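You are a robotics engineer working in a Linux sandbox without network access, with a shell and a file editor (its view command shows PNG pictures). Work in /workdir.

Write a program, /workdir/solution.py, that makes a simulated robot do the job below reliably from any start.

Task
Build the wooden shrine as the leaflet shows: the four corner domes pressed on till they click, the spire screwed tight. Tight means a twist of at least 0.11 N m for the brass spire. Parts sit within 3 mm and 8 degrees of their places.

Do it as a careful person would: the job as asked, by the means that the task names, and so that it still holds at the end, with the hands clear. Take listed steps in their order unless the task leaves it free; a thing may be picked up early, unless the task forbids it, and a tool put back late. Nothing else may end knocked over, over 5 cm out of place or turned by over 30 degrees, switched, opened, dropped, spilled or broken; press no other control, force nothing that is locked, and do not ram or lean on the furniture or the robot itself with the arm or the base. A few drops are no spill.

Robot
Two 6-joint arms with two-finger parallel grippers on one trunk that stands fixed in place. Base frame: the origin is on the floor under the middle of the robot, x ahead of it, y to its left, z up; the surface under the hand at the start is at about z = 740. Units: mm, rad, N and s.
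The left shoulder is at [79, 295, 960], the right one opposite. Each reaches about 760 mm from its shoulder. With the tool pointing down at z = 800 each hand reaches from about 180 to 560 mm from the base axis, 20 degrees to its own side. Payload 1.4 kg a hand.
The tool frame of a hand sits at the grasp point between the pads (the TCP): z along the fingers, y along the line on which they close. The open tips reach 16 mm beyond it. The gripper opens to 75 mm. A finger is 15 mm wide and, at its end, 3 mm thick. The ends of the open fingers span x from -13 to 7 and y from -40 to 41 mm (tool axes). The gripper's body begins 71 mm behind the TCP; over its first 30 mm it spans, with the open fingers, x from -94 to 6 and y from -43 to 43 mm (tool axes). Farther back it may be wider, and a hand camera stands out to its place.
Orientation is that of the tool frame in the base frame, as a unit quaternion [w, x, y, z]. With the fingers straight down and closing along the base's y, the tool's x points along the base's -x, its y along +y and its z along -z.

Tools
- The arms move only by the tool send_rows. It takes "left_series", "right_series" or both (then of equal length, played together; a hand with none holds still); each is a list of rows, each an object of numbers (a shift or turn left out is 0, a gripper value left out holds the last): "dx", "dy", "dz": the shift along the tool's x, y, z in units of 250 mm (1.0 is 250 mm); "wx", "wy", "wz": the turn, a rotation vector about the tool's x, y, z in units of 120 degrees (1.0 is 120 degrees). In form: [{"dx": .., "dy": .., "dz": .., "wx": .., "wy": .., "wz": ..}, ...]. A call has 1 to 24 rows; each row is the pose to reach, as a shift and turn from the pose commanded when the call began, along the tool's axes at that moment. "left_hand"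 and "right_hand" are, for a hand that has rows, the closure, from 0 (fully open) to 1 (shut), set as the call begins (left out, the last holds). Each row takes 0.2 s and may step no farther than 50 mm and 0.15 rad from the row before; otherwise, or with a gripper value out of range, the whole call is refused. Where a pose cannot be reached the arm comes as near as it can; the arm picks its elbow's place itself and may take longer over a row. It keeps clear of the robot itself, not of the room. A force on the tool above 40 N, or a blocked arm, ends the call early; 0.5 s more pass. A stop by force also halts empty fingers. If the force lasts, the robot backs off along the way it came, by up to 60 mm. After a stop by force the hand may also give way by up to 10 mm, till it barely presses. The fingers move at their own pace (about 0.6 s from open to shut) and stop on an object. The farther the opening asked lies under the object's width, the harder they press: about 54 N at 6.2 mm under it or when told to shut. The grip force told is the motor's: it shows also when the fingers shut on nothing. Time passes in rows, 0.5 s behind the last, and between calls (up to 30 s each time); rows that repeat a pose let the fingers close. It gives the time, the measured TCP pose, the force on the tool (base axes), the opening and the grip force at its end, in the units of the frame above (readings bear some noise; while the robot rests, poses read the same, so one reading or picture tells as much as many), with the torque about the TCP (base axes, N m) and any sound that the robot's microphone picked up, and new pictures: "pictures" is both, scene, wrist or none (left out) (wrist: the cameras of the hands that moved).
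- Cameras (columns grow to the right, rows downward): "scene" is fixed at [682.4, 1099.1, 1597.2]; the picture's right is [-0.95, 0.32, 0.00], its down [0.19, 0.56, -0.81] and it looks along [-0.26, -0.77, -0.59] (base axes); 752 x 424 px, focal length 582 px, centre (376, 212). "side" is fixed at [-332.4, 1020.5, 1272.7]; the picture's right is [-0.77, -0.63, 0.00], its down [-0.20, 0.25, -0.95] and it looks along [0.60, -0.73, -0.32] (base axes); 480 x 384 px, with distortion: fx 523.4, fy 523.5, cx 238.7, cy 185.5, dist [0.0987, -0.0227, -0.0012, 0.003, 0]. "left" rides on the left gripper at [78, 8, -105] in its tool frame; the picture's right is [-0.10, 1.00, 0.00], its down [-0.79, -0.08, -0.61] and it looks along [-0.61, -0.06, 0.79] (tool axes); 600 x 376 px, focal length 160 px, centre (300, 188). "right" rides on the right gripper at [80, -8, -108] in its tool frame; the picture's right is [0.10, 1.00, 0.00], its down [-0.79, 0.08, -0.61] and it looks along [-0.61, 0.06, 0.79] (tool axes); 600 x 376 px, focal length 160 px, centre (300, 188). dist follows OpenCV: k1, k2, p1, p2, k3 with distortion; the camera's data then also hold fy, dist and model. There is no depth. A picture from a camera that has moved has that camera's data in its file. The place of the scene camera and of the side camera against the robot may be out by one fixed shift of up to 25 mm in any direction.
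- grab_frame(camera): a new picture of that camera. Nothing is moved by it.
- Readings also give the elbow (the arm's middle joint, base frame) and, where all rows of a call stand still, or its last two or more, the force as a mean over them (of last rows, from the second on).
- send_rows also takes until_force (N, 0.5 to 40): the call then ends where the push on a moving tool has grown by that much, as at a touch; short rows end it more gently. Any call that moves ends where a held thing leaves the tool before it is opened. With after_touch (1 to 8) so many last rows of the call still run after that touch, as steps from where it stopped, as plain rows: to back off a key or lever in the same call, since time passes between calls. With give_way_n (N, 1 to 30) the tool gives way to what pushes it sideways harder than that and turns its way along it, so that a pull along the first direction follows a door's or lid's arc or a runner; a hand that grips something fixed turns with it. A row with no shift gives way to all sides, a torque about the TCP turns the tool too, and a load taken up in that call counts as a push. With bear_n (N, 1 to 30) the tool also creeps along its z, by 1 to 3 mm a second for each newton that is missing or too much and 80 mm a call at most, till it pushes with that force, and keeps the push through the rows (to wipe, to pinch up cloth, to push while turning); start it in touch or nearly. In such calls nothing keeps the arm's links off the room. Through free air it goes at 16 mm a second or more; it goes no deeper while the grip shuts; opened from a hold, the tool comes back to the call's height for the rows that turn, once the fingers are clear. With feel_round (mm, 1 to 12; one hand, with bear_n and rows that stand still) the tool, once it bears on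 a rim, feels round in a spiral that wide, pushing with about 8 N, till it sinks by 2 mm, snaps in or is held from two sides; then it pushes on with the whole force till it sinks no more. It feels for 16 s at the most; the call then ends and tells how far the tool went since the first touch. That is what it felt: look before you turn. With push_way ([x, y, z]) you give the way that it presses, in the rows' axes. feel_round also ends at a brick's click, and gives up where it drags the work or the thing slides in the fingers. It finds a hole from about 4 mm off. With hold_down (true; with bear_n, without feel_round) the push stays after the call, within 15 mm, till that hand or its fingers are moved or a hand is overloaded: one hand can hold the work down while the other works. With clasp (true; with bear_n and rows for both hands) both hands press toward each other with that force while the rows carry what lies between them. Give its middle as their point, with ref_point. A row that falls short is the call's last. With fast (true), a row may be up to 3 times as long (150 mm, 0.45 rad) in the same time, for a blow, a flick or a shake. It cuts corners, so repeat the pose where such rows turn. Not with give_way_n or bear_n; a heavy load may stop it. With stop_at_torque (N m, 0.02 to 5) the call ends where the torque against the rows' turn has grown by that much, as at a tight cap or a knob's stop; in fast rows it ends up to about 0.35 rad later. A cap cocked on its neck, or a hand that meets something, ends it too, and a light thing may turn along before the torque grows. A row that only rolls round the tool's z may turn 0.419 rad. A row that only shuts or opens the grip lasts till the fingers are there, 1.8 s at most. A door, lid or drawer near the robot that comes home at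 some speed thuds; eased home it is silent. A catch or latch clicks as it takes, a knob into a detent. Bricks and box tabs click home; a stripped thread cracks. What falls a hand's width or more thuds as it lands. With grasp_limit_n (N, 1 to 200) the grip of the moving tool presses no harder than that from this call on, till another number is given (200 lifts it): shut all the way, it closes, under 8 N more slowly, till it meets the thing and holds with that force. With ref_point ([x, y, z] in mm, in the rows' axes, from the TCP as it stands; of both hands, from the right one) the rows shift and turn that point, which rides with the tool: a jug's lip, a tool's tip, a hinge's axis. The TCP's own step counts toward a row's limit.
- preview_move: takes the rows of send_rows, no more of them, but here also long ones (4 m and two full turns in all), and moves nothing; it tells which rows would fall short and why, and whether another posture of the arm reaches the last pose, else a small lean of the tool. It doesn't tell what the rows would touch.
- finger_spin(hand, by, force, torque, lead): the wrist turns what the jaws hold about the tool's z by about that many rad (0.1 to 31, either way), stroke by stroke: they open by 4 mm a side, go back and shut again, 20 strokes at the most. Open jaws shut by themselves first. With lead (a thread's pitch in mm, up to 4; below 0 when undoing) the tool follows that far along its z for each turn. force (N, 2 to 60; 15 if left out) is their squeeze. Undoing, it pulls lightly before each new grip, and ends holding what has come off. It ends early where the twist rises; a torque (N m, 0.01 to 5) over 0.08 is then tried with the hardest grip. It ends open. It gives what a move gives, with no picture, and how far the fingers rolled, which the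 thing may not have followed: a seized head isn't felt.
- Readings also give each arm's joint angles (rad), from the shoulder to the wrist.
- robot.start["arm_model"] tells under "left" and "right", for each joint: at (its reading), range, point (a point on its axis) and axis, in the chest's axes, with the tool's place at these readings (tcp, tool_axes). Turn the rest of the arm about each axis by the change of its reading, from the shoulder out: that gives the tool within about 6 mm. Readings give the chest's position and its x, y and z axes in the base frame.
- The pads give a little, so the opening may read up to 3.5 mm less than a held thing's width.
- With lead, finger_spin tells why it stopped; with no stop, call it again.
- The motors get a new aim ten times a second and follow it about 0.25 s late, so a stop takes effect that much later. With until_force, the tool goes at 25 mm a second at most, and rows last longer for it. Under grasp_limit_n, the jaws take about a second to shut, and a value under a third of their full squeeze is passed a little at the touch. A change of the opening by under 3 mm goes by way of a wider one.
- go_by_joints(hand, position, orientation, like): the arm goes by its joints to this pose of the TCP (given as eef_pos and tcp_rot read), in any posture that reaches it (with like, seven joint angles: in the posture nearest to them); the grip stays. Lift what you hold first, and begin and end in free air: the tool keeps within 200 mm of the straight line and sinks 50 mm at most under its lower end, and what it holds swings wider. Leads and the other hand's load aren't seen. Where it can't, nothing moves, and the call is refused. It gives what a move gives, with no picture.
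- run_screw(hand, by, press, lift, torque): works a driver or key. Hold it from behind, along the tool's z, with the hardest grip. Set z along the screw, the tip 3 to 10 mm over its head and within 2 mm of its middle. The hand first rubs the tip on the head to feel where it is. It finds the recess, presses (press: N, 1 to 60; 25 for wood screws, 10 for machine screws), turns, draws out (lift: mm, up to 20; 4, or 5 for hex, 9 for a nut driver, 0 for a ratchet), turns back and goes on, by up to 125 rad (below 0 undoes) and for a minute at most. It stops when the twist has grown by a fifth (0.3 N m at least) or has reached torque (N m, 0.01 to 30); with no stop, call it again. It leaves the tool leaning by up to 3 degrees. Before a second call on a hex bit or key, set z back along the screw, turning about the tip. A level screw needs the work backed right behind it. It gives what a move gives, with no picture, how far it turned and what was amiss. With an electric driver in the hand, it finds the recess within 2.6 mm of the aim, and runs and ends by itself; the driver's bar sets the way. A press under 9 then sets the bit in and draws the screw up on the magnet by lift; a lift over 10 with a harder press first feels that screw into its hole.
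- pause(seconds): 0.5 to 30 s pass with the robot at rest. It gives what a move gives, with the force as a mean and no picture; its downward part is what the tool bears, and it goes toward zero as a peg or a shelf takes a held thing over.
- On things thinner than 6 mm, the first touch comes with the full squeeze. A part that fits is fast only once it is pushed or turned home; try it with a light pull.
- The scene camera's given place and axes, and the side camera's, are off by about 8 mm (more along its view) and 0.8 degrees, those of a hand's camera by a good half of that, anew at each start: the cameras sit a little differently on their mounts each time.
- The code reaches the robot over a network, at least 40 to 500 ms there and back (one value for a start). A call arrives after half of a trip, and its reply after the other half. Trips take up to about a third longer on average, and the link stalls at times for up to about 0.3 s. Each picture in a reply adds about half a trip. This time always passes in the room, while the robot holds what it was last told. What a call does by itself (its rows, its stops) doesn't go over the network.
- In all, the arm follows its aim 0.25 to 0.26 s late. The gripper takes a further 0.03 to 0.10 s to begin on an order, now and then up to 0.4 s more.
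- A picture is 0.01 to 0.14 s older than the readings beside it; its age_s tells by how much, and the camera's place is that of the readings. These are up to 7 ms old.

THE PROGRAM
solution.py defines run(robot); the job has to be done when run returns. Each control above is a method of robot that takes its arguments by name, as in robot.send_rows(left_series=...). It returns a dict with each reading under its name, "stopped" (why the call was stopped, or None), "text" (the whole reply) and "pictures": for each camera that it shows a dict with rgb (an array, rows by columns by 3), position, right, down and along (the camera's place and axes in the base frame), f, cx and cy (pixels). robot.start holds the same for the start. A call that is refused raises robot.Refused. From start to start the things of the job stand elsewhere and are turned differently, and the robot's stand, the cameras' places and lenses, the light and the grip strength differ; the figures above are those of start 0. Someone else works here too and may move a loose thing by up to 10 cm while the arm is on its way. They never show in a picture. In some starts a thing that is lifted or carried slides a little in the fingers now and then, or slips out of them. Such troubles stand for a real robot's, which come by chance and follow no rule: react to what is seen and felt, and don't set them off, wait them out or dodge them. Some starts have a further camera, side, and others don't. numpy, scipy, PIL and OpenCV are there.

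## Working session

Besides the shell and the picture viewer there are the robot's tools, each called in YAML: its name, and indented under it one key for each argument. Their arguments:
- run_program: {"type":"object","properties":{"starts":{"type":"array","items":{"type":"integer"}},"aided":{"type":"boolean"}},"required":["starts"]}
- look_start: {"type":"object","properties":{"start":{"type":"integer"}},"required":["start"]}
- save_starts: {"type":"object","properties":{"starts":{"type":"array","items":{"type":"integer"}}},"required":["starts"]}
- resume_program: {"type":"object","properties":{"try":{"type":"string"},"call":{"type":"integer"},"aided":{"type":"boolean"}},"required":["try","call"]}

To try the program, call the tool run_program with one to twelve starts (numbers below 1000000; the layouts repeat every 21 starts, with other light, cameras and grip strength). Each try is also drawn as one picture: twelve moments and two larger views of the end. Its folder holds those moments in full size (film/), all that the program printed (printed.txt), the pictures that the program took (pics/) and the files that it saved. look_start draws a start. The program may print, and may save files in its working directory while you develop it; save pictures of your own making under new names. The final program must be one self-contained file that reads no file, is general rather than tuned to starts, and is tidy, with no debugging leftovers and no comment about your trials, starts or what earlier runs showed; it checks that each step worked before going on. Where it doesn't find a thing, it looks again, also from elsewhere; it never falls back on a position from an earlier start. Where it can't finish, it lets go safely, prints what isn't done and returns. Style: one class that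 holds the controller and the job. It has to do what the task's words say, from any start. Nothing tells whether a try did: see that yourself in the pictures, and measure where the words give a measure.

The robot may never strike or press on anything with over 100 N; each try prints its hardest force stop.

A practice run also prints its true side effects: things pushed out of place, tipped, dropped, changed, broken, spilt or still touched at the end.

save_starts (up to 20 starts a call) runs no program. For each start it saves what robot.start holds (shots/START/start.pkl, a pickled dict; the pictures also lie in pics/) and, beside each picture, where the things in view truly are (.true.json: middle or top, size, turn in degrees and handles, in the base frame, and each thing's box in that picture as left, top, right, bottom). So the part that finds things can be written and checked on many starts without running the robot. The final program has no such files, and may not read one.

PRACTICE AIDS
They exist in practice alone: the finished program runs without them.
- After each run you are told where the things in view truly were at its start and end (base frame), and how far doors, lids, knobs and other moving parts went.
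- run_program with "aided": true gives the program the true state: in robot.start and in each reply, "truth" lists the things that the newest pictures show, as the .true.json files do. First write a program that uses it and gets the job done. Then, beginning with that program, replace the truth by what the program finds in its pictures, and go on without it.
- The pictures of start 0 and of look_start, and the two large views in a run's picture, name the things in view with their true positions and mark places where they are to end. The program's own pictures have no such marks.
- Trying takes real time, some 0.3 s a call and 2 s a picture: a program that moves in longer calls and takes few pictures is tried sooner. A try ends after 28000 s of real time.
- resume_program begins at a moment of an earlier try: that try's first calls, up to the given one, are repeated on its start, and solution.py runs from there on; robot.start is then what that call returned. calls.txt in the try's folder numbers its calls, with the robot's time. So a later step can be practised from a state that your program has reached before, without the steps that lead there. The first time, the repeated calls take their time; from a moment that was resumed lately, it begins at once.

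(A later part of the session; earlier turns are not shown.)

```bash
cd /workdir/dev; cat src/e_find.py
```

```text
    # Finding things.

    def floor(self, point):
        return TABLE + BOARD_HEIGHT * (self.board.local is None or self.beyond_board(point) < 0)

    def decks(self):
        """The tops of the plinth and the roof, on which a fallen part may land too: their poses and half sizes."""
        return [(self.place(thing) @ pose(Z * top), half) for thing, top, half in
                ((self.plinth, 34, (84, 82)), (self.roof, 12, (67, 78))) if thing.local is not None]

    def support(self, point):
        """The height of whatever a small part at this point lies on."""
        return max([self.floor(point)] + [deck[2, 3] for deck, half in self.decks() if point[2] > deck[2, 3]
                                          and (np.abs(moved(inverse(deck), point)[:2]) < half).all()])

    def resting(self, sort, place):
        """The flat way of lying or standing that is nearest to a pose."""
        rest = max((rest @ about(Z, step * 15 * DEG) for rest in sort.rests
                    for step in range(0, ROUND, 1 if sort.symmetry == ROUND else 6 if sort.symmetry == 4 else 12)),
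                   key=lambda rest: rest[2, :3] @ place[2, :3])
        middle = moved(place, sort.shape.middle)
        level = pose(middle, np.cross(place[:3, :3] @ rest[2, :3], Z)) @ pose(-middle) @ place
        height = self.floor(middle) if sort.shape.radius > 100 else self.support(middle)
        return pose(Z * (height - moved(level, sort.blocks)[..., 2].min())) @ level

    def on_edge(self, sort, place):
        beyond = self.beyond_board(moved(place, sort.shape.points))
        return beyond.min() < 3 and beyond.max() > -3

    def lies_flat(self, sort, place):
        return not self.on_edge(sort, place) and place[2, :3] @ self.resting(sort, place)[2, :3] > 0.98

    def identify(self, views, sort, point, reach, spreads, skip=None):
        """Tries all ways in which a part can rest near a point, and gives the best fit. Odd ways count for less."""
        guesses = []
        for rest in sort.rests:
            period = 360 // sort.symmetry if abs(rest[2, 2]) > 0.9 else 360
            yaws = range(-18, 19, 6) if sort in (STOCKED_RACKS, LEAFLET) else range(0, period, 15)
            trials = [sweep(views[:3], sort.shape, pose(point, Z * yaw * DEG) @ rest, reach, skip) for yaw in yaws]
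            if sort.symmetry == ROUND:
                trials = [trial for i, trial in enumerate(trials) if trials[i - 1][0] <= trial[0] >= (trials * 2)[i + 1][0]]
            guesses += sorted(trials, key=lambda trial: -trial[0])[:6 if sort in (PLINTH, ROOF) else 2]
        best = record(score=0, size=0)
        for _, place in sorted(guesses, key=lambda guess: -guess[0])[:6]:
            for number, (shift, spin) in enumerate(spreads):
                found = fit(views, sort.shape, place, level_spread(sort.shape, place, shift, spin), skip)
                found.score -= 0.06 * number + 0.15 * (place[2, 2] < -0.9) + 0.01 * np.clip(found.surprise - 12, 0, 20)
                found.score, found.views = found.score * found.size / (found.size + 15), views
                best = max(best, found, key=lambda each: each.score)
        if best.score and len(views) > 1:
            spread = level_spread(sort.shape, best.place, 1.5, 0.4)
            singles = [fit([view], sort.shape, best.place, spread, skip) for view in views]
            best.score = (best.score + 2 * sum(one.score * one.size for one in singles) / (best.size + 15)) / 3
        return best

    def views_of(self, point, views, skip=None):
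        """The views that show a point clearly, the nearest first."""
        good = []
        for view in views:
            offset = point - self.refresh(view).camera[:3, 3]
            pixel = project(view, offset @ view.camera[:3, :3])
            if (np.abs(pixel - view.centre) < view.centre - 12).all():
                bodies = [pair for index, pair in view.bodies.items() if index != skip]
                if cast(bodies, view.camera[:3, 3], unit(offset)[None])[0][0] > norm(offset) - 10:
                    good.append((norm(offset), view))
        return [view for _, view in sorted(good, key=lambda pair: pair[0])]

    def table_area(self):
        spots = moved(self.board.local, [(x, y, 0) for x, y in product(*TABLE_REACH.T)])[:, :2]
        return np.array([spots.min(0), spots.max(0)])

    def register(self, thing, place, views=()):
        """Takes a thing into the filter where it was found. Away from the board's edge, it will lie flat."""
        flat = thing is self.board or self.lies_flat(thing.kind, place)
        if flat and thing is not self.board:
            place = self.resting(thing.kind, place)
        rise, tilt = (0.3, 0.15) if flat else (1.5, 1.5)
        self.assume(thing, None, place, level_spread(thing.kind.shape, place, (4, 4, rise), (tilt, tilt, 3)))
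        for view in views:
            self.track(view, thing)

    def sight_plinth(self, arm):
        """Searches till one picture shows the plinth whole and beyond doubt."""
        area = np.array([[200, -650], [800, 550]])
        points = [np.array([x, y, TABLE + 40]) for x, y in product((450, 330), (-60, 120, -240))] * 2
        lead = None if self.plinth.local is None else self.middle(self.plinth)
        for number, point in enumerate(points):
            point, lead = point if lead is None else lead, None
            way = (-0.4, 0.25 * arm.side, 1) + self.random.normal(0, 0.2 * bool(number), 3)
            self.face(point, 330, way, self.plinth, arm, 0.4 * (-1) ** number)
            view = self.snap(arm)
            spots = stains([view], [DARK], TABLE + 40, 150, area, self.plinth.index)[:3]
            for spot, nearer in product(sorted(spots, key=lambda spot: norm(spot - point)), (0, 0.08, -0.08)):
                foot = spot - 31 * Z + nearer * (view.camera[:3, 3] - spot)
                found = self.identify([view], PLINTH, foot, 45, [((8, 8, 12), (3, 3, 6))], self.plinth.index)
                if found.score > 0.78 - 0.01 * number and found.size > 450:
                    return view, found.place
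                lead = spot if found.score > 0.6 else lead
        raise RuntimeError('the plinth was not found')

    def calibrate(self, arm):
        """Shows the plinth to an arm's camera in several postures."""
        view, place = self.sight_plinth(arm)
        if self.plinth.local is None:
            level = self.resting(PLINTH, place)
            self.assume(self.plinth, None, level, level_spread(PLINTH.shape, level, (60, 60, 3), (1.5, 1.5, 10)))
        self.track(view, self.plinth, place)
        for x, y, roll in ((-0.7, 0.3, 0), (-0.4, 0.6, 0.9), (-0.1, 0.1, 1.4), (-0.5, -0.2, -0.7), (-0.2, 0.3, -1.4)):
            self.face(self.middle(self.plinth), 300, (x, y * arm.side, 1), self.plinth, arm, roll * arm.side)
            view = self.snap(arm)
            guess = sweep([view], PLINTH.shape, self.plinth.local, 30, self.plinth.index)[1]
            self.track(view, self.plinth, guess, 0.75)
            self.views.append(view)

    def find_big(self, thing, sort, points, reach, spreads, enough):
        best = record(score=enough, place=None)
        for point in points:
            views = self.views_of(point + 25 * Z, self.views, thing.index)[:4]
            best = max(best, self.identify(views, sort, point, reach, spreads, thing.index), key=lambda each: each.score)
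            if best.score > enough + 0.15:
                break
        if best.place is None:
            for point in points[:2]:
                self.inspect(point + 25 * Z, 300, (-0.6, 0, 1) + self.random.normal(0, 0.3, 3))
            raise RuntimeError(f'the {sort.name} was not found')
        return best

    def find_board(self):
        beside = np.array([490, self.middle(self.plinth)[1] - 260, TABLE])
        for x, way in ((-80, (-0.3, 0.4, 1)), (0, (-0.8, 0, 1)), (60, (-0.5, -0.3, 1))):
            self.inspect(beside + x * X, 330, way)
        points = beside + np.outer([0, 110, -110], Y)
        found = self.find_big(self.board, STOCKED_RACKS, points, 80, [((6, 6, 5), (1.5, 1.5, 3))], 0.35)
        middle = moved(found.place, BOARD.shape.middle)
        place = pose((*middle[:2], TABLE), twist(found.place)[3:] * Z) @ BOARD.rests[0]
        for part, step in zip(self.parts, STEPS):
            if step[4]:
                self.assume(part, self.board, pose(step[4]), spread_about(np.eye(4), 0.5, 1.5))
        self.register(self.board, place, found.views)

    def find_slab(self, thing, materials, height):
        spots = stains([self.refresh(view) for view in self.views], materials, TABLE + height, 140, self.table_area(),
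                       thing.index)[:3]
        points = [np.r_[spot[:2], self.floor(spot)] for spot in spots]
        found = self.find_big(thing, thing.kind, points, 40, [((6, 6, 0.5), (0.3, 0.3, 6)), ((6, 6, 4), (3, 3, 6))], 0.4)
        self.register(thing, found.place, found.views)

    def find_leaflet(self):
        points = moved(self.board.local, [(290, -40, 0), (290, 60, 0), (290, -140, 0)])
        found = self.find_big(self.leaflet, LEAFLET, points, 70, [((8, 8, 1), (0.5, 1, 3))], 0.25)
        self.assume(self.leaflet, None, found.place, np.eye(6))

    def scan_table(self):
        for number, y in enumerate(range(-440, 441, 220)):
            for x in (-110, 150)[::(-1) ** number]:
                point = moved(self.board.local, (x, y, 0)) + self.random.normal(0, (15, 15, 0))
                self.inspect(point, 280, (-0.15 if x < 0 else -0.3, -0.2 * (-1) ** number, 1))

    def close_views(self, spot):
        """Near pictures of a spot from two sides. Those that are lacking are taken."""
        near = [view for view in self.views_of(spot, self.views) if norm(view.camera[:3, 3] - spot) < 215]
        inward = unit((self.arms[int(spot[1] < 0)].shoulder[:3, 3] - spot) * (1, 1, 0))
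        for side in (1, -1):
            way = unit(Z + 0.6 * inward + 0.7 * side * np.cross(Z, inward))
            if not any(unit(view.camera[:3, 3] - spot) @ way > 0.9 for view in near):
                self.inspect(spot, 160, way)
        return self.views_of(spot, self.views)[:4]

    def patches(self, materials, size):
        """Patches of these materials that nothing known explains, on the table and then on the decks."""
        views = [self.refresh(view) for view in self.views]
        yield stains(views, materials, TABLE + 20, size, self.table_area())
        for deck, _ in self.decks():
            spots = stains(views, materials[-1:], deck[2, 3] + 14, size, deck[:2, 3] + [[-130], [130]])
            yield [spot for spot in spots if self.support(spot) == deck[2, 3]]

    def find_small(self, materials, size):
        """Looks closely at unexplained patches of these materials till the missing parts are matched to them."""
        wanted = [part for part in self.parts if part.kind.material in materials]
        spreads = [((4, 4, 1), (0.5, 0.5, 8)), ((4, 4, 5), (9, 9, 8))]
        sightings = []

        def missing():
            return {part.kind.name: part for part in wanted if part.local is None}

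        def vacant(point):
            return all(norm(self.middle(part) - point) > 22 for part in self.parts if part.local is not None)

        def accept(needed):
            for found, sort in sorted(sightings, key=lambda sighting: -sighting[0].score):
                if found.score > needed and sort.name in missing() and vacant(moved(found.place, sort.shape.middle)):
                    self.register(missing()[sort.name], found.place, found.views)

        for spots in self.patches(materials, size) if missing() else ():
            for spot in filter(vacant, spots[:2 * sum(part.local is None for part in wanted) + 2]):
                views, point = self.close_views(spot), np.r_[spot[:2], self.support(spot)]
                for part in missing().values():
                    reach = max(size / 2, 0.6 * part.kind.shape.radius)
                    sightings.append((self.identify(views, part.kind, point, reach, spreads), part.kind))
                accept(0.66)
                if not missing():
                    return
            accept(0.55)
        accept(0.5)

    def find_parts(self):
        if self.roof.local is None:
            self.find_slab(self.roof, [LIGHT, DARK], 21)
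        self.unknown_height = 45
        for materials, size in (([DARK, RED], 45), ([LIGHT], 60), ([BRASS], 25)):
            self.find_small(materials, size)

    def revisit(self, part, parent, local):
        """Looks from two sides at a place where a part last was, and sees whether it stands in a socket there."""
        body, spread = part.kind.shape, spread_about(np.eye(4), 1.2, 1.5)
        for side in (0.7, -0.7):
            self.inspect(moved(self.place(parent) @ local, body.middle), 240, (-0.6, side, 1))
        if parent and sum(fit([view], body, self.place(parent) @ local, spread).score for view in self.views[-2:]) > 1.05:
            self.assume(part, parent, local, spread)

    def search(self, wanted):
        """Looks for missing parts, first where they last were and then all over the table."""
        try:
            for everywhere in [False] * any(part.haunts for part in wanted) + [True] * 2:
                if all(part.local is not None for part in wanted):
                    break
                self.unknown_height, self.views = 100, []
                if everywhere:
                    self.scan_table()
                for part in wanted:
                    for haunt in part.haunts:
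                        if part.local is None:
                            self.revisit(part, *haunt)
                self.find_parts()
        finally:
            self.unknown_height = 0
            for part in wanted:
                part.haunts = []
```

```bash
cd /workdir/dev; cat src/d_core.py
```

```text
# What the filter holds for an arm: each link's misplacement, the joints' sag and play, and the camera's mount.
LINK_ERRORS, SAG, BACKLASH, PLAY, MOUNT = slice(0, 36), slice(36, 42), slice(42, 48), slice(48, 54), slice(54, 60)
PLAY_SPREAD = np.array([0.12, 0.035, 0.035, 0.05, 0.05, 0.05]) * DEG
ARM_SPREAD = np.concatenate(
    [np.r_[10, 4, 4, DEG, DEG, DEG]]
    + [np.r_[1.2, 1.2, 1.2, (0.25 + axis * offset) * DEG] for axis, offset in zip(AXES[1:], (1, 1, 3, 3, 3))]
    + [np.array([0.01, 0.05, 0.05, 0.5, 0.8, 0.8]) * DEG, np.full(6, 0.08 * DEG), PLAY_SPREAD,
       np.r_[4, 4, 9, np.full(3, 0.45 * DEG)]])
ROW_KEYS, ROW_UNITS = ('dx', 'dy', 'dz', 'wx', 'wy', 'wz'), np.repeat([250, 120 * DEG], 3)
TRAIL = np.array([0.14, 0.3, 0.22, 0.18, 0.24, 0.2]) * DEG
STIFFNESS = np.array([80, 80, 80, 11, 11, 11]) * 1000.0
STRETCHED = -0.82
TUCKED = np.array([0, -0.15, -0.05, -0.15, 0, 0])
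STANDOFF = pose(-50 * Z)
JAW_ROOM = 12
ROOF_WEIGHT = 1.5
LOOSE_GRIP = 5
THREAD, TIGHT_TWIST = 6 * np.pi, 0.24
LEG_COST = 5
PATIENCE = 3


class ShrineBuilder:
    """The controller and the job. A step that goes wrong raises RuntimeError and is taken up again."""

    def __init__(self, robot):
        self.robot = robot
        self.things = []
        self.views = []
        self.snaps = self.pops = 0
        self.random = np.random.default_rng(0)
        self.arms = [self.new_arm('left', 1, 0), self.new_arm('right', -1, len(ARM_SPREAD))]
        self.plinth, self.board, self.leaflet = (self.new_thing(sort) for sort in (PLINTH, BOARD, LEAFLET))
        self.parts = [self.new_thing(step[0]) for step in STEPS]
        self.roof = next(part for part in self.parts if part.kind is ROOF)
        self.steps = [record(kind=sort, base=self.roof if base is ROOF else self.plinth, goal=goal, depth=depth,
                             part=None, done=False, turned=0) for sort, base, goal, depth, _ in STEPS]
        self.covariance = np.diag(np.r_[ARM_SPREAD, ARM_SPREAD, np.ones(6 * len(self.things))] ** 2)
        self.unknown_height = 190
        self.read(robot.start)
        for arm in self.arms:
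            arm.aim = arm.reading
            arm.mount = inverse(arm.reading) @ picture_pose(robot.start['pictures'][arm.name])

    @staticmethod
    def new_arm(name, side, index):
        return record(name=name, side=side, index=index, shoulder=pose((60, 300 * side, 960)), held=None, leg=None,
                      errors=np.zeros(len(ARM_SPREAD)), settled=np.zeros(6), trim=np.zeros(6), ground=None, engaged=False)

    def new_thing(self, sort):
        thing = record(index=2 * len(ARM_SPREAD) + 6 * len(self.things), kind=sort, parent=None, local=None,
                       failures=0, haunts=[])
        self.things.append(thing)
        return thing

    def other(self, arm):
        return self.arms[arm is self.arms[0]]

    # Where things are.

    def chain(self, arm, angles):
        """The true pose of the tool at these joint readings, and how it hangs on the filter's state."""
        torques = gravity_torques(angles)
        leaning = np.tanh(torques / 0.05)
        angles = angles + arm.errors[SAG] * torques + arm.errors[BACKLASH] * leaning + arm.errors[PLAY]
        errors = arm.errors[LINK_ERRORS].reshape(6, 6)
        frame, links = arm.shoulder, []
        for link, joint in zip(pose(LINKS + errors[:, :3], errors[:, 3:]), pose(spin=AXES * angles[:, None])):
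            links.append(adjoint(frame @ link))
            frame = frame @ link @ joint
        joints = np.transpose([link[:, 3:] @ axis for link, axis in zip(links, AXES)])
        slopes = np.zeros((6, len(self.covariance)))
        slopes[:, arm.index:arm.index + PLAY.stop] = np.hstack(links + [joints * torques, joints * leaning, joints])
        return frame @ FLANGE, slopes

    def tool(self, arm):
        return self.chain(arm, arm.angles)[0]

    def camera(self, arm, angles):
        place, slopes = self.chain(arm, angles)
        place = place @ arm.mount @ pose(*arm.errors[MOUNT].reshape(2, 3))
        slopes[:, arm.index:][:, MOUNT] = adjoint(place)
        return place, slopes

    def locate(self, thing):
        if thing is None:
            return np.eye(4), np.zeros((6, len(self.covariance)))
        if thing in self.arms:
            return self.chain(thing, thing.angles)
        place, slopes = self.locate(thing.parent)
        place = place @ thing.local
        slopes[:, thing.index:thing.index + 6] = adjoint(place)
        return place, slopes

    def place(self, thing):
        return self.locate(thing)[0]

    def middle(self, thing):
        return moved(self.place(thing), thing.kind.shape.middle)

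    def known(self):
        return [thing for thing in self.things if thing.local is not None]

    def assume(self, thing, parent, local, spread):
        """Starts the estimate of a thing afresh, as a pose on a hand, on another thing or in the room."""
        own = slice(thing.index, thing.index + 6)
        thing.parent, thing.local = parent, local
        self.covariance[own] = self.covariance[:, own] = 0
        self.covariance[own, own] = spread

    def doubt(self, thing, spread):
        own = slice(thing.index, thing.index + 6)
        self.covariance[own, own] += spread

    def leeway(self, thing):
        """The ways in which a thing may have moved unseen: by sliding in the fingers, in its socket, or by a nudge."""
        if thing.parent in self.arms:
            rock = 3 if thing.kind.symmetry == ROUND else 0.7
            return spread_about(inverse(thing.local) @ pose(PAD), (4, 0.4, 4), (rock, 6, rock))
        if thing.parent is not None:
            return spread_about(np.eye(4), (0.6, 0.6, 2), 1.2)
        if thing in (self.plinth, self.board, self.roof):
            return level_spread(thing.kind.shape, thing.local, (5, 5, 0.5), (0.4, 0.4, 2.5))
        rise, tilt = (0.7, 1) if self.lies_flat(thing.kind, thing.local) else (2.5, 5)
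        return level_spread(thing.kind.shape, thing.local, (3.5, 3.5, rise), (tilt, tilt, 6))

    def settle(self, arm, angles):
        """The joints' play is forgotten as the arm moves."""
        keep = np.exp(-norm(angles - arm.settled) / np.array([0.03, 0.15, 0.15, 0.15, 0.15, 0.15]))
        own = np.arange(arm.index + PLAY.start, arm.index + PLAY.stop)
        arm.settled = angles
        arm.errors[PLAY] *= keep
        self.covariance[own] *= keep[:, None]
        self.covariance[:, own] *= keep
        self.covariance[own, own] += (1 - keep ** 2) * PLAY_SPREAD ** 2

    def refresh(self, view):
        """Brings a view's camera pose and bodies up to what is known now."""
        self.settle(view.arm, view.angles)
        view.camera = self.camera(view.arm, view.angles)[0]
        view.bodies = {thing.index: (thing.kind.shape, self.place(thing)) for thing in self.known()}
        view.bodies.update({arm.index: (hand, self.chain(arm, angles)[0]) for arm, angles, hand in view.hands})
        return view

    def track(self, view, thing, guess=None, needed=0):
        """Fits a thing in a view and feeds the filter. Gives the fit's score, or None if too little of it shows."""
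        self.refresh(view)
        body = thing.kind.shape
        place, slopes = self.locate(thing)
        slopes = adjoint(inverse(place)) @ (slopes - self.camera(view.arm, view.angles)[1])
        distance = norm(moved(place, body.middle) - view.camera[:3, 3])
        spread = slopes @ self.covariance @ slopes.T + spread_about(pose(body.middle), distance / 900, 0.12)
        start = place if guess is None else guess
        found = fit([view], body, start, spread, thing.index)
        if found.size < 25:
            return None
        if found.score < (0.85 if thing.parent is self.other(view.arm) else 0.6) or found.surprise > 20:
            leeway = self.leeway(thing)
            other = fit([view], body, start, spread + leeway, thing.index)
            if other.size > (200 if body.radius > 100 else 25) and other.score > max(other.needed, found.score + (0.12 if found.surprise < 30 else -0.02)):
                self.doubt(thing, leeway)
                found, spread = other, spread + leeway
        if found.score > max(needed, found.needed):
            change = twist(inverse(place) @ found.place)
            left = inverse(inverse(spread) + found.information) + np.diag(np.repeat([1, 1e-5], 3)) * (0.04 * norm(change)) ** 2
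            gain = self.covariance @ slopes.T @ inverse(spread)
            self.covariance -= gain @ (spread - left) @ gain.T
            self.covariance = (self.covariance + self.covariance.T) / 2
            change = gain @ change
            for arm in self.arms:
                arm.errors += change[arm.index:arm.index + len(ARM_SPREAD)]
            for each in self.known():
                each.local = each.local @ pose(*change[each.index:each.index + 6].reshape(2, 3))
        return found.score

    def follow(self, view, thing):
        """Takes up the new place of a big thing if the view clearly shows that it has been shoved aside."""
        body = thing.kind.shape
        guess = max((sweep([view], body, thing.local @ about(Z, yaw * DEG), 105, thing.index) for yaw in (0, -12, 12)),
                    key=lambda trial: trial[0])[1]
        found = fit([view], body, guess, level_spread(body, guess, (10, 10, 2.5), (1, 1, 6)), thing.index)
        if found.score < 0.68 or found.size < 300 or found.surprise > 30:
            return None
        self.register(thing, found.place)
        return self.track(view, thing)

    # Looking.

    def snap(self, arm):
        """Takes a picture with a hand's camera. A stretched arm is first given time to come to rest."""
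        if arm.angles[2] < STRETCHED - 0.04:
            self.send(arm, [arm.aim] * 8)
        picture = self.robot.grab_frame(camera=arm.name)['pictures'][arm.name]
        self.note_reading(arm, picture_pose(picture) @ inverse(arm.mount))
        hands = [(each, each.angles, solid(body + fingers(each.opening - 2) + fingers(each.opening + 4)))
                 for each, body in ((arm, RAIL), (self.other(arm), RAIL + PALM))]
        view = self.refresh(record(arm=arm, angles=arm.angles, hands=hands, rgb=np.asarray(picture['rgb']),
                                   focal=picture['f'], centre=np.array([picture['cx'], picture['cy']]) - 0.5))
        pixels = np.mgrid[4:view.rgb.shape[1]:12, 4:view.rgb.shape[0]:12].reshape(2, -1).T
        rays, eye = sight_lines(view, pixels), view.camera[:3, 3]
        spots = eye + rays * (eye[2] - TABLE) / np.maximum(-rays[:, 2:], 1e-3)
        bare = np.isinf(cast(view.bodies.values(), eye, rays)[0]) & self.on_table(spots)
        if bare.sum() > 60 or arm.ground is None:
            colours = cv2.blur(view.rgb, (5, 5))[pixels[bare, 1], pixels[bare, 0]] + 1.0
            arm.ground = np.median(colours / colours[:, 1:2], 0)
        view.maps, view.sharpness = colour_maps(view.rgb, arm.ground), sharpness(view.rgb)
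        return view

    def look(self, arm, *things):
        """Takes a picture, updates the big things and the given ones, and gives the scores of the latter."""
        view = self.snap(arm)
        scores = {}
        for thing in (self.plinth, self.board, self.roof, *things):
            if thing.local is not None and thing.index not in scores:
                self.doubt(thing, self.leeway(thing) * (0.07 if thing in things else 0.02) ** 2)
                if thing in things or norm(self.middle(thing) - view.camera[:3, 3]) < 520:
                    score = self.track(view, thing)
                    if thing in (self.plinth, self.roof) and thing.parent is None and (score or 1) < 0.35:
                        score = self.follow(view, thing) or score
                    scores[thing.index] = score
        self.views = self.views[-45:] + [self.refresh(view)]
        return [scores[thing.index] for thing in things]

    def on_table(self, spots, margin=0):
        if self.board.local is None:
            return (np.abs(spots[..., :2] - [500, -50]) < [250, 480]).all(-1)
        spots = moved(inverse(self.board.local), spots)[..., :2]
        return ((spots > TABLE_REACH[0] + margin) & (spots < TABLE_REACH[1] - margin)).all(-1)

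    def beyond_board(self, spots):
        return (np.abs(moved(inverse(self.board.local), spots)[..., :2]) - BOARD_HALF).max(-1)

    # Moving.

    @staticmethod
    def note_reading(arm, reading):
        arm.reading = reading
        arm.angles = joint_angles(inverse(arm.shoulder) @ reading)

    def read(self, reply):
        for arm in self.arms:
            spin = Rotation.from_quat(np.roll(reply[arm.name + '_tcp_rot'], -1)).as_rotvec()
            self.note_reading(arm, pose(reply[arm.name + '_eef_pos'], spin))
            arm.opening = reply[arm.name + '_opening']
            arm.torque = np.array(reply[arm.name + '_torque'])
        heard = ' '.join(line for line in reply['text'].splitlines() if line.startswith('heard'))
        self.snaps += heard.count('snap')
        self.pops += heard.count('pop')

    def order(self, control, **arguments):
        try:
            reply = control(**arguments)
        except self.robot.Refused as refusal:
            raise RuntimeError(f'a move was refused: {refusal}') from refusal
        self.read(reply)
        return reply

    def reset_aim(self, arm):
        """Makes the present pose the commanded one, from which the next rows count."""
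        arm.aim, arm.trim = arm.reading, np.zeros(6)
        self.order(self.robot.go_by_joints, hand=arm.name, position=arm.aim[:3, 3].tolist(),
                   orientation=np.roll(Rotation.from_matrix(arm.aim[:3, :3]).as_quat(), 1).tolist())

    def send(self, arm, aims, opening=None, **options):
        """Sends the arm through poses given as it reads them. Strides too long for a row are split."""
        if opening is not None:
            options[arm.name + '_hand'] = float(np.clip(1 - opening / 75, 0, 1))
        aims = np.concatenate([between(a, b, 48, 0.145) for a, b in zip([arm.aim, *aims], aims)])
        for start in range(0, len(aims), 24):
            chunk = aims[start:start + 24]
            rows = [dict(zip(ROW_KEYS, (twist(inverse(arm.aim) @ aim) / ROW_UNITS).tolist())) for aim in chunk]
            reply = self.order(self.robot.send_rows, **{arm.name + '_series': rows}, **options)
            arm.aim = arm.reading if reply['stopped'] else chunk[-1]
            if reply['stopped']:
                raise RuntimeError(reply['stopped'])
            if 'hand out of reach' in reply['text']:
                self.reset_aim(arm)
                raise RuntimeError('the arm falls short')

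    def grip(self, arm, opening, force=200):
        self.send(arm, [arm.aim] * 2, opening, grasp_limit_n=force)

    def readings_for(self, arm, tool):
        """The pose that the arm reads when its tool truly is at the given one."""
        reading = arm.shoulder @ link_frames(self.angles_for(arm, tool))[-1]
        for _ in range(3):
            reading = reading @ inverse(self.chain(arm, joint_angles(inverse(arm.shoulder) @ reading))[0]) @ tool
        return reading

    def guide(self, arm, tools, point, force):
        """Leads the tool through true poses while a point on it bears down with a force.

        Each joint's aim runs ahead by its friction, and by what the joint gives under the force.
        """
        angles = joint_angles(inverse(arm.shoulder) @ self.readings_for(arm, tools[-1]) @ inverse(tools[-1]) @ tools)
        frames = link_frames(angles[-1])
        push = Z * (force - ROOF_WEIGHT * (arm.held is self.roof))
        torques = [frame[:3, :3] @ axis @ np.cross(push, moved(frames[-1], point) - frame[:3, 3])
                   for frame, axis in zip(frames, AXES)]
        leads = [np.zeros(6)]
        for stride in np.diff(angles, axis=0, prepend=[arm.angles]):
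            leads.append(np.clip(leads[-1] + 1.5 * stride, -TRAIL, TRAIL))
        self.send(arm, arm.shoulder @ link_frames(angles + leads[1:] + arm.trim + torques / STIFFNESS)[-1])
        return angles[-1] - arm.angles

    def glide(self, arm, tool, point=PAD, force=0, pace=12):
        """Goes straight to a pose by so many mm a row, and gives by how much the joints fall short."""
        return self.guide(arm, between(self.tool(arm), tool, pace, 0.08), point, force)

    def steer(self, arm, tool, point=PAD, within=1.5, tries=3):
        """Goes to a pose through free air, and trims the joints' aims till a point on the tool is where it should be."""
        for _ in range(tries):
            miss = twist(pose(-point) @ inverse(self.tool(arm)) @ tool @ pose(point))
            if norm(tool[:3, :3] @ miss[:3] * [1, 1, 0.6]) < within and norm(miss[3:]) < 0.7 * within * DEG:
                break
            arm.trim = np.clip(arm.trim + 0.6 * self.glide(arm, tool, point), -2 * DEG, 2 * DEG)

    @staticmethod
    def rough_model(arm):
        """The shoulder's true pose and the offsets of the joints, which is all that planning needs."""
        errors = arm.errors[LINK_ERRORS].reshape(6, 6)
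        return arm.shoulder @ pose(errors[0, :3], errors[0, 3:]), np.r_[0, (errors[1:, 3:] * AXES[1:]).sum(1)]

    def angles_for(self, arm, tools):
        shoulder, offsets = self.rough_model(arm)
        return joint_angles(inverse(shoulder) @ tools) - offsets

    def arm_blocks(self, arm, angles, opening):
        """The blocks that the arm and its load fill, for each of some postures."""
        shoulder, offsets = self.rough_model(arm)
        frames = [shoulder @ frame for frame in link_frames(angles + offsets)]
        jaws = corners(fingers(0))
        apart = np.multiply.outer(np.broadcast_to(opening, len(angles)), Y / 2)
        blocks = [moved(frames[2], FOREARM), moved(frames[3], WRIST), moved(frames[6], corners(PALM)),
                  moved(frames[6] @ pose(apart), jaws[:2]), moved(frames[6] @ pose(-apart), jaws[2:])]
        if arm.held:
            blocks.append(moved(frames[6] @ arm.held.local, arm.held.kind.blocks))
        return np.concatenate(blocks, 1)

    def obstacles(self, *skipped):
        blocks = [BENCH] + [moved(self.place(thing), thing.kind.blocks) for thing in self.known()
                            if thing not in skipped and thing.parent not in self.arms]
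        blocks += [moved(self.place(parent) @ local, part.kind.blocks) for part in self.parts for parent, local in part.haunts]
        blocks.append(UNSEEN_ROOM if self.leaflet.local is None else moved(self.board.local, ROOM))
        if self.unknown_height:
            blocks.append(corners(box(GROUND, 0, TABLE + self.unknown_height, 400, 900, 600)))
        return np.concatenate(blocks)

    def route(self, arm, goal, opening):
        """Postures that lead to the goal with room to spare, by way of raised or drawn-in ones if need be."""
        other = self.other(arm)
        blocks = np.concatenate([self.obstacles(), self.arm_blocks(other, other.angles[None], other.opening)[0]])
        ends = np.array([arm.angles, goal])
        bodies = self.arm_blocks(arm, ends, opening)
        room = clearance(bodies, blocks, 40)
        checked = {}

        def free(a, b):
            key = a.tobytes() + b.tobytes()
            if key not in checked:
                path = self.arm_blocks(arm, np.linspace(a, b, int(np.abs(b - a).max() / 0.03) + 2), opening)
                away = [norm(path - body).max((1, 2)) for body in bodies]
                need = np.min([gap - 0.3 * abs(gap) - 1 + 0.12 * way for gap, way in zip(room, away)], 0)
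                checked[key] = (clearance(path, blocks, 25) >= np.minimum(need, 22)).all()
            return checked[key]

        def stops(angles, extra):
            tucked = np.r_[angles[0], TUCKED[1:5], angles[5]]
            raised = joint_angles(pose(np.outer([30, 70, 120, 180], Z)) @ link_frames(angles)[-1])
            options = [angles, *raised[joint_room(raised) > 0.05]]
            options += [start + (tucked - start) * share for start in options[::2] for share in (0.2, 0.5, 1, 1.3)]
            options += [angles - lift * np.eye(6)[1] for lift in (0.15, 0.35)]
            return options + list(angles + self.random.normal([0, -0.2, 0, 0, 0, 0], 0.15, (extra, 6)))

        for extra in (0, 40):
            paths = [np.array([ends[0], a, b, ends[1]]) for a, b in product(*[stops(end, extra) for end in ends])]
            for path in sorted(paths, key=lambda path: norm(np.diff(path, axis=0) * [2, 2, 2, 1, 1, 1]).sum()):
                if joint_room(path[1:]).min() > -0.01 and free(*path[:2]) and free(*path[2:]) and free(*path[1:3]):
                    return path
        raise RuntimeError('no free way for the arm')

    def swing(self, arm, goal, opening=None):
        path = self.route(arm, goal, max(arm.opening, opening or 0))
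        if norm(arm.aim[:3, 3] - arm.reading[:3, 3]) < 25:
            path[0] = joint_angles(inverse(arm.shoulder) @ arm.aim)
        fine = np.concatenate([np.linspace(a, b, 200) for a, b in zip(path, path[1:])])
        tools = link_frames(fine)[-1]
        ways = inverse(tools[:-1]) @ tools[1:]
        rows = np.maximum(norm(ways[:, :3, 3]) / 45, Rotation.from_matrix(ways[:, :3, :3]).magnitude() / 0.135)
        rows /= np.minimum(0.3 + 0.6 * np.minimum(np.cumsum(rows), rows.sum() - np.cumsum(rows)), 1)
        clock = np.r_[0, np.cumsum(rows)]
        ticks = np.linspace(0, clock[-1], int(clock[-1]) + 2)[1:]
        angles = np.transpose([np.interp(ticks, clock, joint) for joint in fine.T])
        arm.trim = np.zeros(6)
        self.send(arm, arm.shoulder @ link_frames(angles)[-1], opening)

    def park(self, arm):
        rest = TUCKED + [0.3 * arm.side, 0, 0, 0, 0, 0]
        if norm(arm.angles - rest) > 0.1:
            self.swing(arm, rest)

    def within_reach(self, arm, tool):
        """The pose itself, or else the same with the least lean about the pads that the arm can reach."""
        pad = moved(tool, PAD)
        axis = unit(np.cross(pad - arm.shoulder[:3, 3], Z))
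        tools = pose(pad, np.outer(np.arange(20) * DEG, axis)) @ pose(-pad) @ tool
        return tools[np.minimum(joint_room(self.angles_for(arm, tools)), 0.05).argmax()]

    def travel(self, arm, tool, opening=None):
        if not self.other(arm).held:
            self.park(self.other(arm))
        self.swing(arm, joint_angles(inverse(arm.shoulder) @ self.readings_for(arm, self.within_reach(arm, tool))), opening)

    def face(self, point, distance, way, thing=None, only=None, roll=None):
        """Brings a free hand's camera to where it sees a point, as nearly from the given way as it can.

        Next to a busy hand, it shuts its fingers and may look sideways, so as to come nearer.
        """
        busy = [arm for arm in self.arms if arm.held]
        glances, opening = ((0, -0.8, 0.8, -1.25, 1.25), 4) if busy else ((0,), 75)
        yaws, leans, reaches, glances = np.array(list(product(
            range(-180, 180, 15), range(-10, 80, 10), (1, 1.2, 1.5, 2, 2.5), glances))).T
        turns = pose(point, np.outer(yaws * DEG, Z)) @ about(Y, -leans * DEG) @ DOWN
        bodies = [(each.kind.shape, self.place(each)) for each in self.known() if each is not thing]
        bodies += [(solid(PALM + fingers(arm.opening)), self.tool(arm)) for arm in busy]
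        options = []
        for arm in [only] if only else [arm for arm in self.arms if not arm.held]:
            spots = 0.88 * distance * reaches[:, None] * (np.outer(glances, X) - 0.53 * Y + Z)
            tools = turns @ pose(-moved(arm.mount, spots))
            angles, back = self.angles_for(arm, tools), unit((tools @ arm.mount)[:, :3, 3] - point)
            hidden = sum(np.isfinite(cast(bodies, point + shift, back)[0]) for shift in 10 * np.array([X, Y, -X, -Y]))
            costs = 3 * norm(back - unit(np.asarray(way))) + 3 * reaches + 0.7 * hidden + 0.25 * norm(angles - arm.angles)
            costs += 0 if roll is None else 2 * np.abs(angles[:, 5] - roll)
            best = np.argsort(costs)
            best = best[(joint_room(angles[best]) > 0.1) & (angles[best, 2] > STRETCHED)][:800]
            if len(best):
                body = self.arm_blocks(arm, angles[best], opening)
                clear = clearance(body, self.obstacles(), 30) > 20
                for each in busy:
                    clear &= gaps(body, self.arm_blocks(each, each.angles[None], each.opening)[0], 55) > 50
                options += [(costs[i], arm, tools[i]) for i in best[clear][:9:4]]
        for _, arm, tool in sorted(options, key=lambda option: option[0]):
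            with suppress(RuntimeError):
                self.travel(arm, tool, opening)
                return arm
        return None

    def inspect(self, point, distance, way, *things):
        """Looks at a point from another place, if there is one to look from."""
        arm = self.face(point, distance, way, *things[:1])
        return self.look(arm, *things) if arm else [None] * len(things)
```

```bash
cd /workdir/dev; cat runner.py; cat ed.py; python3 fin.py 028
```

```text
import sys; sys.path.insert(0,'/workdir/dev')
from dbg import go
def run(robot):go(robot,cap=300,total=2800)
import glob
def rep(old,new,files=None,all=False):
    hits=[p for p in (files or sorted(glob.glob('/workdir/dev/src/*.py'))) if old in open(p).read()]
    n=sum(open(p).read().count(old) for p in hits)
    if n!=1 and not(all and n):print('!! MATCHES',n,repr(old[:80]));return
    for p in hits:s=open(p).read();open(p,'w').write(s.replace(old,new))
def fn(text):
    """replace whole functions/methods by name; '# after X' first line inserts a new one"""
    import re
    for blk in re.split(r'\n@@\n',text.strip('\n')):
        after=None
        if blk.startswith('# after '):after,blk=blk.split('\n',1);after=after[8:]
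        delete=blk.startswith('# delete ')
        name=blk[9:].strip() if delete else after or re.search(r'def (\w+)',blk).group(1)
        for p in sorted(glob.glob('/workdir/dev/src/*.py')):
            L=open(p).read().split('\n')
            I=[i for i,l in enumerate(L) if re.match(rf'(    )?def {name}\(',l)]
            if I:
                i=I[0];ind=len(L[i])-len(L[i].lstrip());j=i+1
                while j<len(L) and(not L[j].strip() or len(L[j])-len(L[j].lstrip())>ind):j+=1
                while not L[j-1].strip():j-=1
                if L[i-1].strip()=='@staticmethod':i-=1
                gap=['']*(1 if ind else 2)
                if delete:L[i-len(gap):j]=[]
                elif after:L[j:j]=gap+blk.split('\n')
                else:L[i:j]=blk.split('\n')
                open(p,'w').write('\n'.join(L));break
        else:print('!! NO FUNCTION',name)
25 15 back s(1,-1,0 t2 y0) railin(-2,0,1 t3 y1) pillar(-4,-4,10 t4 y0) pillar(-4,-6,1 t5 y0) pillar(-5,-6,7 t5 y0) pillar(-3,-7,1 t6 y1) roof(-8,-8,5 t3 y0) large (-7,-8,5 t3 y0) middle(-8,-8,5 t3 y0) small (-8,-9,5 t3 y0) crest(-8,-9,4 t4 y0)
32 9
35 15 back s(4,-1,0 t5 y0) railin(1,1,0 t5 y0) railin(0,-2,0 t5 y0) lamp(-6,3,2 t31 y0) pillar(-6,-3,12 t5 y0) pillar(-6,-3,11 t7 y1) pillar(-8,-4,9 t7 y1) roof(-10,-5,4 t3 y1) large (-11,-6,6 t4 y0) middle(-10,-5,4 t3 y1) small (-10,-5,4 t3 y1) crest(-12,-6,2 t5 y0)
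42 15 back s(4,0,0 t5 y0) railin(-3,-1,4 t8 y0) lamp(-10,8,-4 t73 y0) pillar(-4,4,9 t4 y1) pillar(-2,4,10 t3 y1) pillar(-6,2,12 t4 y1) pillar(-2,3,11 t3 y1) roof(-7,7,6 t3 y1) large (-7,7,6 t3 y2) middle(-8,8,6 t3 y1) small (-9,8,6 t3 y1) crest(-7,5,8 t4 y1)
44 15 seat(-2,-0,1 t3 y0) back s(-9,-1,3 t9 y0) railin(-3,0,1 t3 y0) railin(-2,-0,1 t3 y0) lamp(-2,-1,-4 t3 y0) lamp(-2,-0,-4 t3 y0) pillar(-6,0,3 t3 y0) pillar(-5,-0,3 t3 y1) pillar(-5,0,-3 t3 y1) pillar(-5,-0,-3 t3 y0) roof(-12,-0,1 t3 y0) large (-11,-0,1 t3 y0) middle(-12,-0,-0 t3 y0) small (-13,-0,-0 t3 y0) crest(-9,2,6 t7 y-1)
49 15 back s(5,0,0 t5 y0) railin(0,-3,0 t7 y0) pillar(3,0,0 t2 y0) pillar(5,5,1 t6 y0) roof(-5,-8,7 t4 y8) large (-4,-7,7 t4 y8) middle(-5,-8,7 t4 y8) small (-6,-9,7 t4 y7) crest(-5,-4,2 t2 y-1)
50 11
51 15 back s(-5,-0,-0 t5 y0) pillar(1,5,-0 t4 y0) pillar(-3,-1,-0 t3 y1) roof(6,4,9 t2 y0) large (6,4,9 t2 y0) middle(6,4,9 t2 y0) small (6,9,8 t11 y20) crest(5,4,10 t2 y0)
55 15
58 15 back s(5,-1,0 t5 y0) lamp(4,7,2 t32 y0) pillar(12,-2,5 t10 y0) pillar(-6,-7,8 t7 y0) pillar(-5,-3,6 t5 y1) pillar(-4,-3,0 t4 y0) roof(-1,-12,7 t6 y17) large (-3,-11,7 t6 y15) middle(-1,-12,7 t7 y17) small (1,-11,7 t6 y16) crest(-9,-8,4 t4 y1)
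59 15 back s(5,-1,0 t5 y0) railin(-2,11,7 t27 y4) railin(-0,-2,0 t6 y0) pillar(-2,-4,9 t4 y-1) pillar(-2,-2,6 t2 y-2) pillar(-5,-1,0 t4 y0) roof(-8,-7,6 t3 y-3) large (-8,-6,6 t3 y-3) middle(-8,-7,6 t3 y-3) small (-9,-8,6 t3 y-3) crest(-7,-4,4 t3 y-3)
60 10 back s(-5,0,0 t5 y0)
```

```bash
cd /workdir/dev; cat dbg.py; ls ../runs | tail -14; ls ../runs/028_start25 | head -80 | tr '\n' ' '
```

```text
import os;os.environ['OPENBLAS_NUM_THREADS']='1'
import sys,time,pickle,io,traceback
import shrine
from shrine import *
from rec import *
Record=SimpleNamespace
cv2.setNumThreads(1)
np.set_printoptions(precision=1,suppress=True,linewidth=190)
KINDS={k:v for k,v in vars(shrine).items() if isinstance(v,Record) and hasattr(v,'holds')}
KINDS.update({f'T{i}':t for i,t in enumerate(TIERS)})
CONST={**KINDS,**{k+'.s':v.shape for k,v in KINDS.items()}}
IDS={id(v):k for k,v in CONST.items()}
class P(pickle.Pickler):
    def persistent_id(s,o):return IDS.get(id(o))
class U(pickle.Unpickler):
    def persistent_load(s,k):return CONST[k]
def pdesc(T):return f"{T[:3,3]} y{np.degrees(np.arctan2(T[1,0],T[0,0])):.0f} t{np.degrees(np.arccos(np.clip(T[2,2],-1,1))):.1f}"
def short(a):
    if isinstance(a,Record):
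        if hasattr(a,'score'):return f"<{a.score:.2f} {a.size:.0f} {pdesc(a.place) if getattr(a,'place',None) is not None else ''}{' loose'*getattr(a,'loose',0)}>"
        if hasattr(a,'hold'):return f"<{a.arm.name} w{a.width:.0f} c{a.cost:.1f} last={bool(a.step)} {pdesc(a.goal)} lean{np.degrees(np.arccos(-.99999*(a.goal@a.hold)[2,2])):.0f}>"
        if hasattr(a,'way'):return f'{a.arm.name} {pdesc(a.tool)} {a.way} {pdesc(a.place)}'
        if hasattr(a,'sits'):return f'above {a.above:.1f} {a.sits}'
        if hasattr(a,'place'):return pdesc(a.place)
        if hasattr(a,'rgb'):return f"v{a.n}"
        return getattr(a,'name',None) or a.kind.name+str((a.index-120)//6-3 if hasattr(a,'index') else '')
    if isinstance(a,np.ndarray):return pdesc(a) if a.shape==(4,4) else str(a)
    if isinstance(a,(list,tuple)):return '['+' '.join(map(short,a))+']'
    if isinstance(a,float):return f'{a:.2f}'
    return str(a)
class Debug(ShrineBuilder):
    def __init__(s,robot,out='out.txt',save=True):
        s.out=open(out,'w') if isinstance(out,str) else out;s.save=save;s.base=0;s.depth=0;s.notes=[]
        s.vf=open('views.pkl','wb') if save else None
        super().__init__(robot)
    def say(s,*a):print(s.robot.n+s.base,*[short(x) for x in a],file=s.out,flush=True)
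    def state(s,views=False):
        d={k:v for k,v in vars(s).items() if k not in('robot','out','vf','save','base')}
        if not views:d['views']=[]
        return d
    def checkpoint(s,tag):
        s.say('==',tag,f'cpu {time.process_time():.0f} clock',s.robot.last['clock'])
        if s.save:P(open(f'cp{s.robot.n+s.base}.pkl','wb')).dump(s.state())
    def restore(s,run,n):
        vars(s).update(U(open(f'/workdir/runs/{run}/cp{n}.pkl','rb')).load());s.base=n
        vars(s).setdefault('snaps',getattr(s,'clicks',0));vars(s).setdefault('pops',0)
        for t in s.things:vars(t).setdefault('haunts',[])
        for a in s.arms:vars(a).setdefault('leg',None);vars(a).setdefault('engaged',False)
        for st,S in zip(s.steps,STEPS):vars(st).setdefault('turned',0);st.goal=S[2];st.depth=S[3]
    def snap(s,arm):
        s.flush_view();v=super().snap(arm);v.n=s.robot.n+s.base;s.__class__.cur=v;return v
    cur=None
    def flush_view(s):
        v=s.cur;s.__class__.cur=None
        if v is not None and s.vf:
            cam=s.camera(v.arm,v.angles)[0]
            P(s.vf).dump(dict(n=v.n,i=v.n-s.base,arm=v.arm.name,camera=cam,tool=s.chain(v.arm,v.angles)[0],hand=v.hands[0][2],hand2=(v.hands[1][2],s.chain(*v.hands[1][:2])[0]),held=next(((a.name,a.held.index) for a in s.arms if a.held),None),ground=v.arm.ground,bodies={t.index:(t.kind.shape,s.place(t)) for t in s.known()}));s.vf.flush()
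    def send(s,*a,**k):
        s.flush_view();super().send(*a,**k)
        if hasattr(s,'tq'):s.tq.append('|' if len(a)>2 else '%.0f'%(100*a[0].torque[2]))
    def read(s,reply):
        super().read(reply)
        for l in reply['text'].splitlines():
            if l.startswith('heard'):s.say(l)
    def persist(s,task,*a,**k):
        name=task.__name__
        if name in s.stop_at or name=='do_step' and s.steps.index(a[0]) in s.stop_at:s.checkpoint('stop');raise TimeoutError('stop')
        if name in('do_step','slide_plinth','review','reseat'):
            s.robot.limit=min(s.total,s.robot.last['clock']+s.cap+250*(name=='do_step' and a[0].kind in(SPIRE,LAMP)))
            s.checkpoint({'slide_plinth':'surveyed','do_step':'step'}.get(name,name)+(f' {s.steps.index(a[0])} {a[0].kind.name}' if name in('do_step','reseat') else ''))
        if name=='park':s.robot.limit=s.robot.last['clock']+100
        return super().persist(task,*a,**k)
    stop_at=();cap=260;total=2600
    def track(s,view,thing,*a,**k):
        rel=lambda:inverse(s.camera(view.arm,view.angles)[0])@s.place(thing)@pose(thing.kind.shape.middle)
        s.refresh(view);A=rel();r=super().track(view,thing,*a,**k);d=twist(inverse(A)@rel())
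        t=f"{thing.kind.name[:4]}:{r or 0:.2f}/{norm(d[:3]):.1f}/{norm(d[3:])/DEG:.1f}"
        if s.depth:s.notes.append(t)
        else:s.say('track',view,t)
        return r
    def stir(s,arm,tool):
        s.ref=tool;step=arm.leg.step;s.path.clear();s.path.append('%.1f,%.1f,%.1f'%tuple(s.place(arm.held)[:3,3]-(tool@arm.held.local)[:3,3]))
        try:r=super().stir(arm,tool)
        finally:del s.ref
        s.say('stir',step.kind.name,r,*s.path);s.path.clear();return r
    path=[]
    def guide(s,arm,tools,point,force):
        r=super().guide(arm,tools,point,force)
        if hasattr(s,'ref'):s.path.append('~'*(len(tools)==7)+'%.1f,%.1f,%.1f'%tuple(moved(s.tool(arm),point)-moved(s.ref,point)))
        return r
    def screw(s,step):
        s.tq=[]
        try:return super().screw(step)
        finally:s.say('screw',step.turned,*s.tq);del s.tq
    def misfit(s,*a):
        r=super().misfit(*a)
        if norm(s.place(a[0])[:3,3]-(s.place(a[1].base)@r.goal)[:3,3])<35 and short(r)!=getattr(s,'lm',0):s.lm=short(r);s.say(r)
        return r
    def look(s,arm,*t):
        s.depth=1;s.notes=[]
        try:return super().look(arm,*t)
        finally:s.depth=0;s.say('look',arm.name[0],*s.notes)
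def spy(name,args=()):
    def f(s,*a,**k):
        r=getattr(ShrineBuilder,name)(s,*a,**k)
        s.say(name,*[a[i] for i in args if i<len(a)],'->',r);return r
    f.__name__=name
    if hasattr(ShrineBuilder,name):setattr(Debug,name,f)
for n,a in dict(identify=(0,1,2),register=(0,1),plan=(0,),take=(0,),follow=(1,),plan_strokes=(),plan_rake=(0,),choose_site=(),lay_aside=(0,)).items():spy(n,a)
shrine.print=lambda *a:None
def go(robot,resume=None,stop_at=(),cap=260,total=2600,then=None):
    b=Debug(Recorder(robot));b.robot.limit=620;Debug.stop_at=stop_at;Debug.cap=cap;Debug.total=total
    shrine.print=lambda m:b.say('RAISED' if m.startswith('Setback') else 'FAIL' if m.startswith('Not') else 'OK',m.replace('Setback: ',''))
    try:
        if resume:b.restore(*resume);b.robot.limit=1e9;Debug.survey=lambda s:True
        if any(s.done for s in b.steps):Debug.choose_site=lambda s,h:s.plinth.local
        if then:then(b)
        else:b.build();b.finish()
    except (RuntimeError,TimeoutError) as e:print(e);b.say('FAIL',e)
    except Exception:b.say(traceback.format_exc());print(traceback.format_exc()[-300:])
    b.flush_view();b.checkpoint('end')
    print(sum(s.done for s in b.steps),b.snaps-b.pops,round(time.process_time()))
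027_start25
027_start26
028_start25
028_start32
028_start35
028_start42
028_start44
028_start49
028_start50
028_start51
028_start55
028_start58
028_start59
028_start60
calls.txt cp122.pkl cp1312.pkl cp160.pkl cp186.pkl cp214.pkl cp276.pkl cp308.pkl cp340.pkl cp372.pkl cp399.pkl cp426.pkl cp432.pkl cp445.pkl cp451.pkl cp481.pkl cp511.pkl cp540.pkl cp564.pkl cp594.pkl cp651.pkl cp686.pkl cp719.pkl cp940.pkl cp96.pkl cp966.pkl cp972.pkl cp985.pkl film film.png log.pkl out.txt pics printed.txt solution.py views.pkl 
```

```bash
cd /workdir/dev; cat lg.py; cat fin.py; cat at.py; cat sm.py
```

```text
"""lg.py RUN a b: compact log"""
import sys,re,glob
r=sys.argv[1];run=r if '_' in r else sorted(glob.glob(f'/workdir/runs/*_start{r}'))[-1].split('/')[-1]
a,b=(int(sys.argv[2]),int(sys.argv[3])) if len(sys.argv)>3 else (0,1e9)
full='f' in sys.argv
out=[]
for l in open(f'/workdir/runs/{run}/out.txt'):
    l=l.rstrip()
    m=re.match(r'(\d+) (\S+)',l)
    if m and not a<=int(m[1])<=b:continue
    if not full:
        if m and m[2] in('take','follow','recover','track') and 'RAISED' not in l or 'do_step -> None' in l:continue
        l=re.sub(r' boar:\S+','',l)
        l=re.sub(r'(\w\w)\w*:0?\.?(\d\d|1\.00)/',r'\1\2/',l).replace('look ','')
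    if m and m[2]=='press' and out and ' press ' in out[-1]:out[-1]+=' '+l.split('-> ')[-1];continue
    out.append(l[:200])
print('\n'.join(out))
"""fin.py NNN: last true misfit of each part (mm in the plinth's frame)"""
from sv import *
NAMES={'seat':SEAT,'screen':SCREEN,'railing':RAILING,'lamp':LAMP,'pillar':PILLAR,'roof':ROOF,'large':TIERS[0],'middle':TIERS[1],'small tower':TIERS[2],'crest':CREST}
def final(run):
    L=load(run);last={}
    for a,r in L:
        T=r.get('truth') or []
        pl=[t for t in T if 'plinth' in t['name']]
        if not pl:continue
        B=pose(np.array(pl[0]['centre'])-17*Z,Z*(pl[0]['yaw']+90)*DEG)
        for i,(sort,base,goal,_,_) in enumerate(STEPS):
            g=moved((pose((16,0,149)) if base is ROOF else np.eye(4))@goal,sort.shape.middle)
            for t in T:
                if any(k in t['name'] and s is sort for k,s in NAMES.items()):
                    d=moved(inverse(B),t['centre'])-g
                    if norm(d)<14:last[i]=(d,t['tilt'],(t['yaw']-pl[0]['yaw']+45)%90-45 if sort is not LAMP else 0)
    return last
if __name__=='__main__':
  for d in sorted(glob.glob(f'/workdir/runs/{sys.argv[1]}_*'),key=lambda d:int(d.split('start')[-1])):
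    f=final(d.split('/')[-1])
    print(d.split('start')[-1],len(f),*[f"{STEPS[i][0].name[:6]}({v[0][0]:.0f},{v[0][1]:.0f},{v[0][2]:.0f} t{v[1]} y{v[2]:.0f})" for i,v in sorted(f.items()) if norm(v[0])>1.9 or v[1]>1 or abs(v[2])>3])
"""at.py RUN x,y,z n1 n2 ... : crops about a point"""
from sv import *
V=load_views(rundir(sys.argv[1]));out=[];o=dict(a.split('=') for a in sys.argv if '=' in a);R=int(o.get('r',35))
for a in sys.argv[2:]:
    if ',' in a:p=np.array(eval(a),float)
    elif a.isdigit():
        v=mk(V[int(a)]);u,w=project(v,moved(inverse(v.camera),p));out.append(draw(v,float(o.get('s',3.4)),(u-R,w-R,u+R,w+R),'raw' in sys.argv))
geo.sheet(out,min(6,len(out)))
"""sm.py NNN [starts]: summary of a batch"""
import sys,re,glob
for d in sorted(glob.glob(f'/workdir/runs/{sys.argv[1]}_*'),key=lambda d:int(d.split('start')[-1])):
    if len(sys.argv)>2 and d.split('start')[-1] not in sys.argv[2:]:continue
    o=[];last=None
    for l in open(d+'/out.txt'):
        w=l.split()
        if len(w)<2:continue
        if w[1]=='stir':o.append(w[2][:2]+str(l.count('~'))+('!' if 'False' in l else ''))
        elif 'RAISED' in l and w[1]=='RAISED' or w[1] in('FAIL',) or 'Error' in l:
            m=l.split('RAISED')[-1].strip().replace('the ','')[:60]
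            if m!=last:o.append(f'[{w[0]} {m}]')
            last=m
        elif w[1]=='==':
            last=None
            if w[2] in('surveyed','end'):o.append('T'+w[-1][:-3])
        elif w[1]=='heard:':o.append(''.join(x[0].upper() for x in w[2:]))
        elif w[1] in('plan_rake','OK'):o.append(w[1])
        elif w[1]=='screw':o.append('screw'+w[2])
        elif w[1]=='plan' and 'last=False' in l:o.append('+')
    print(d.split('start')[-1]+':',*o)
```

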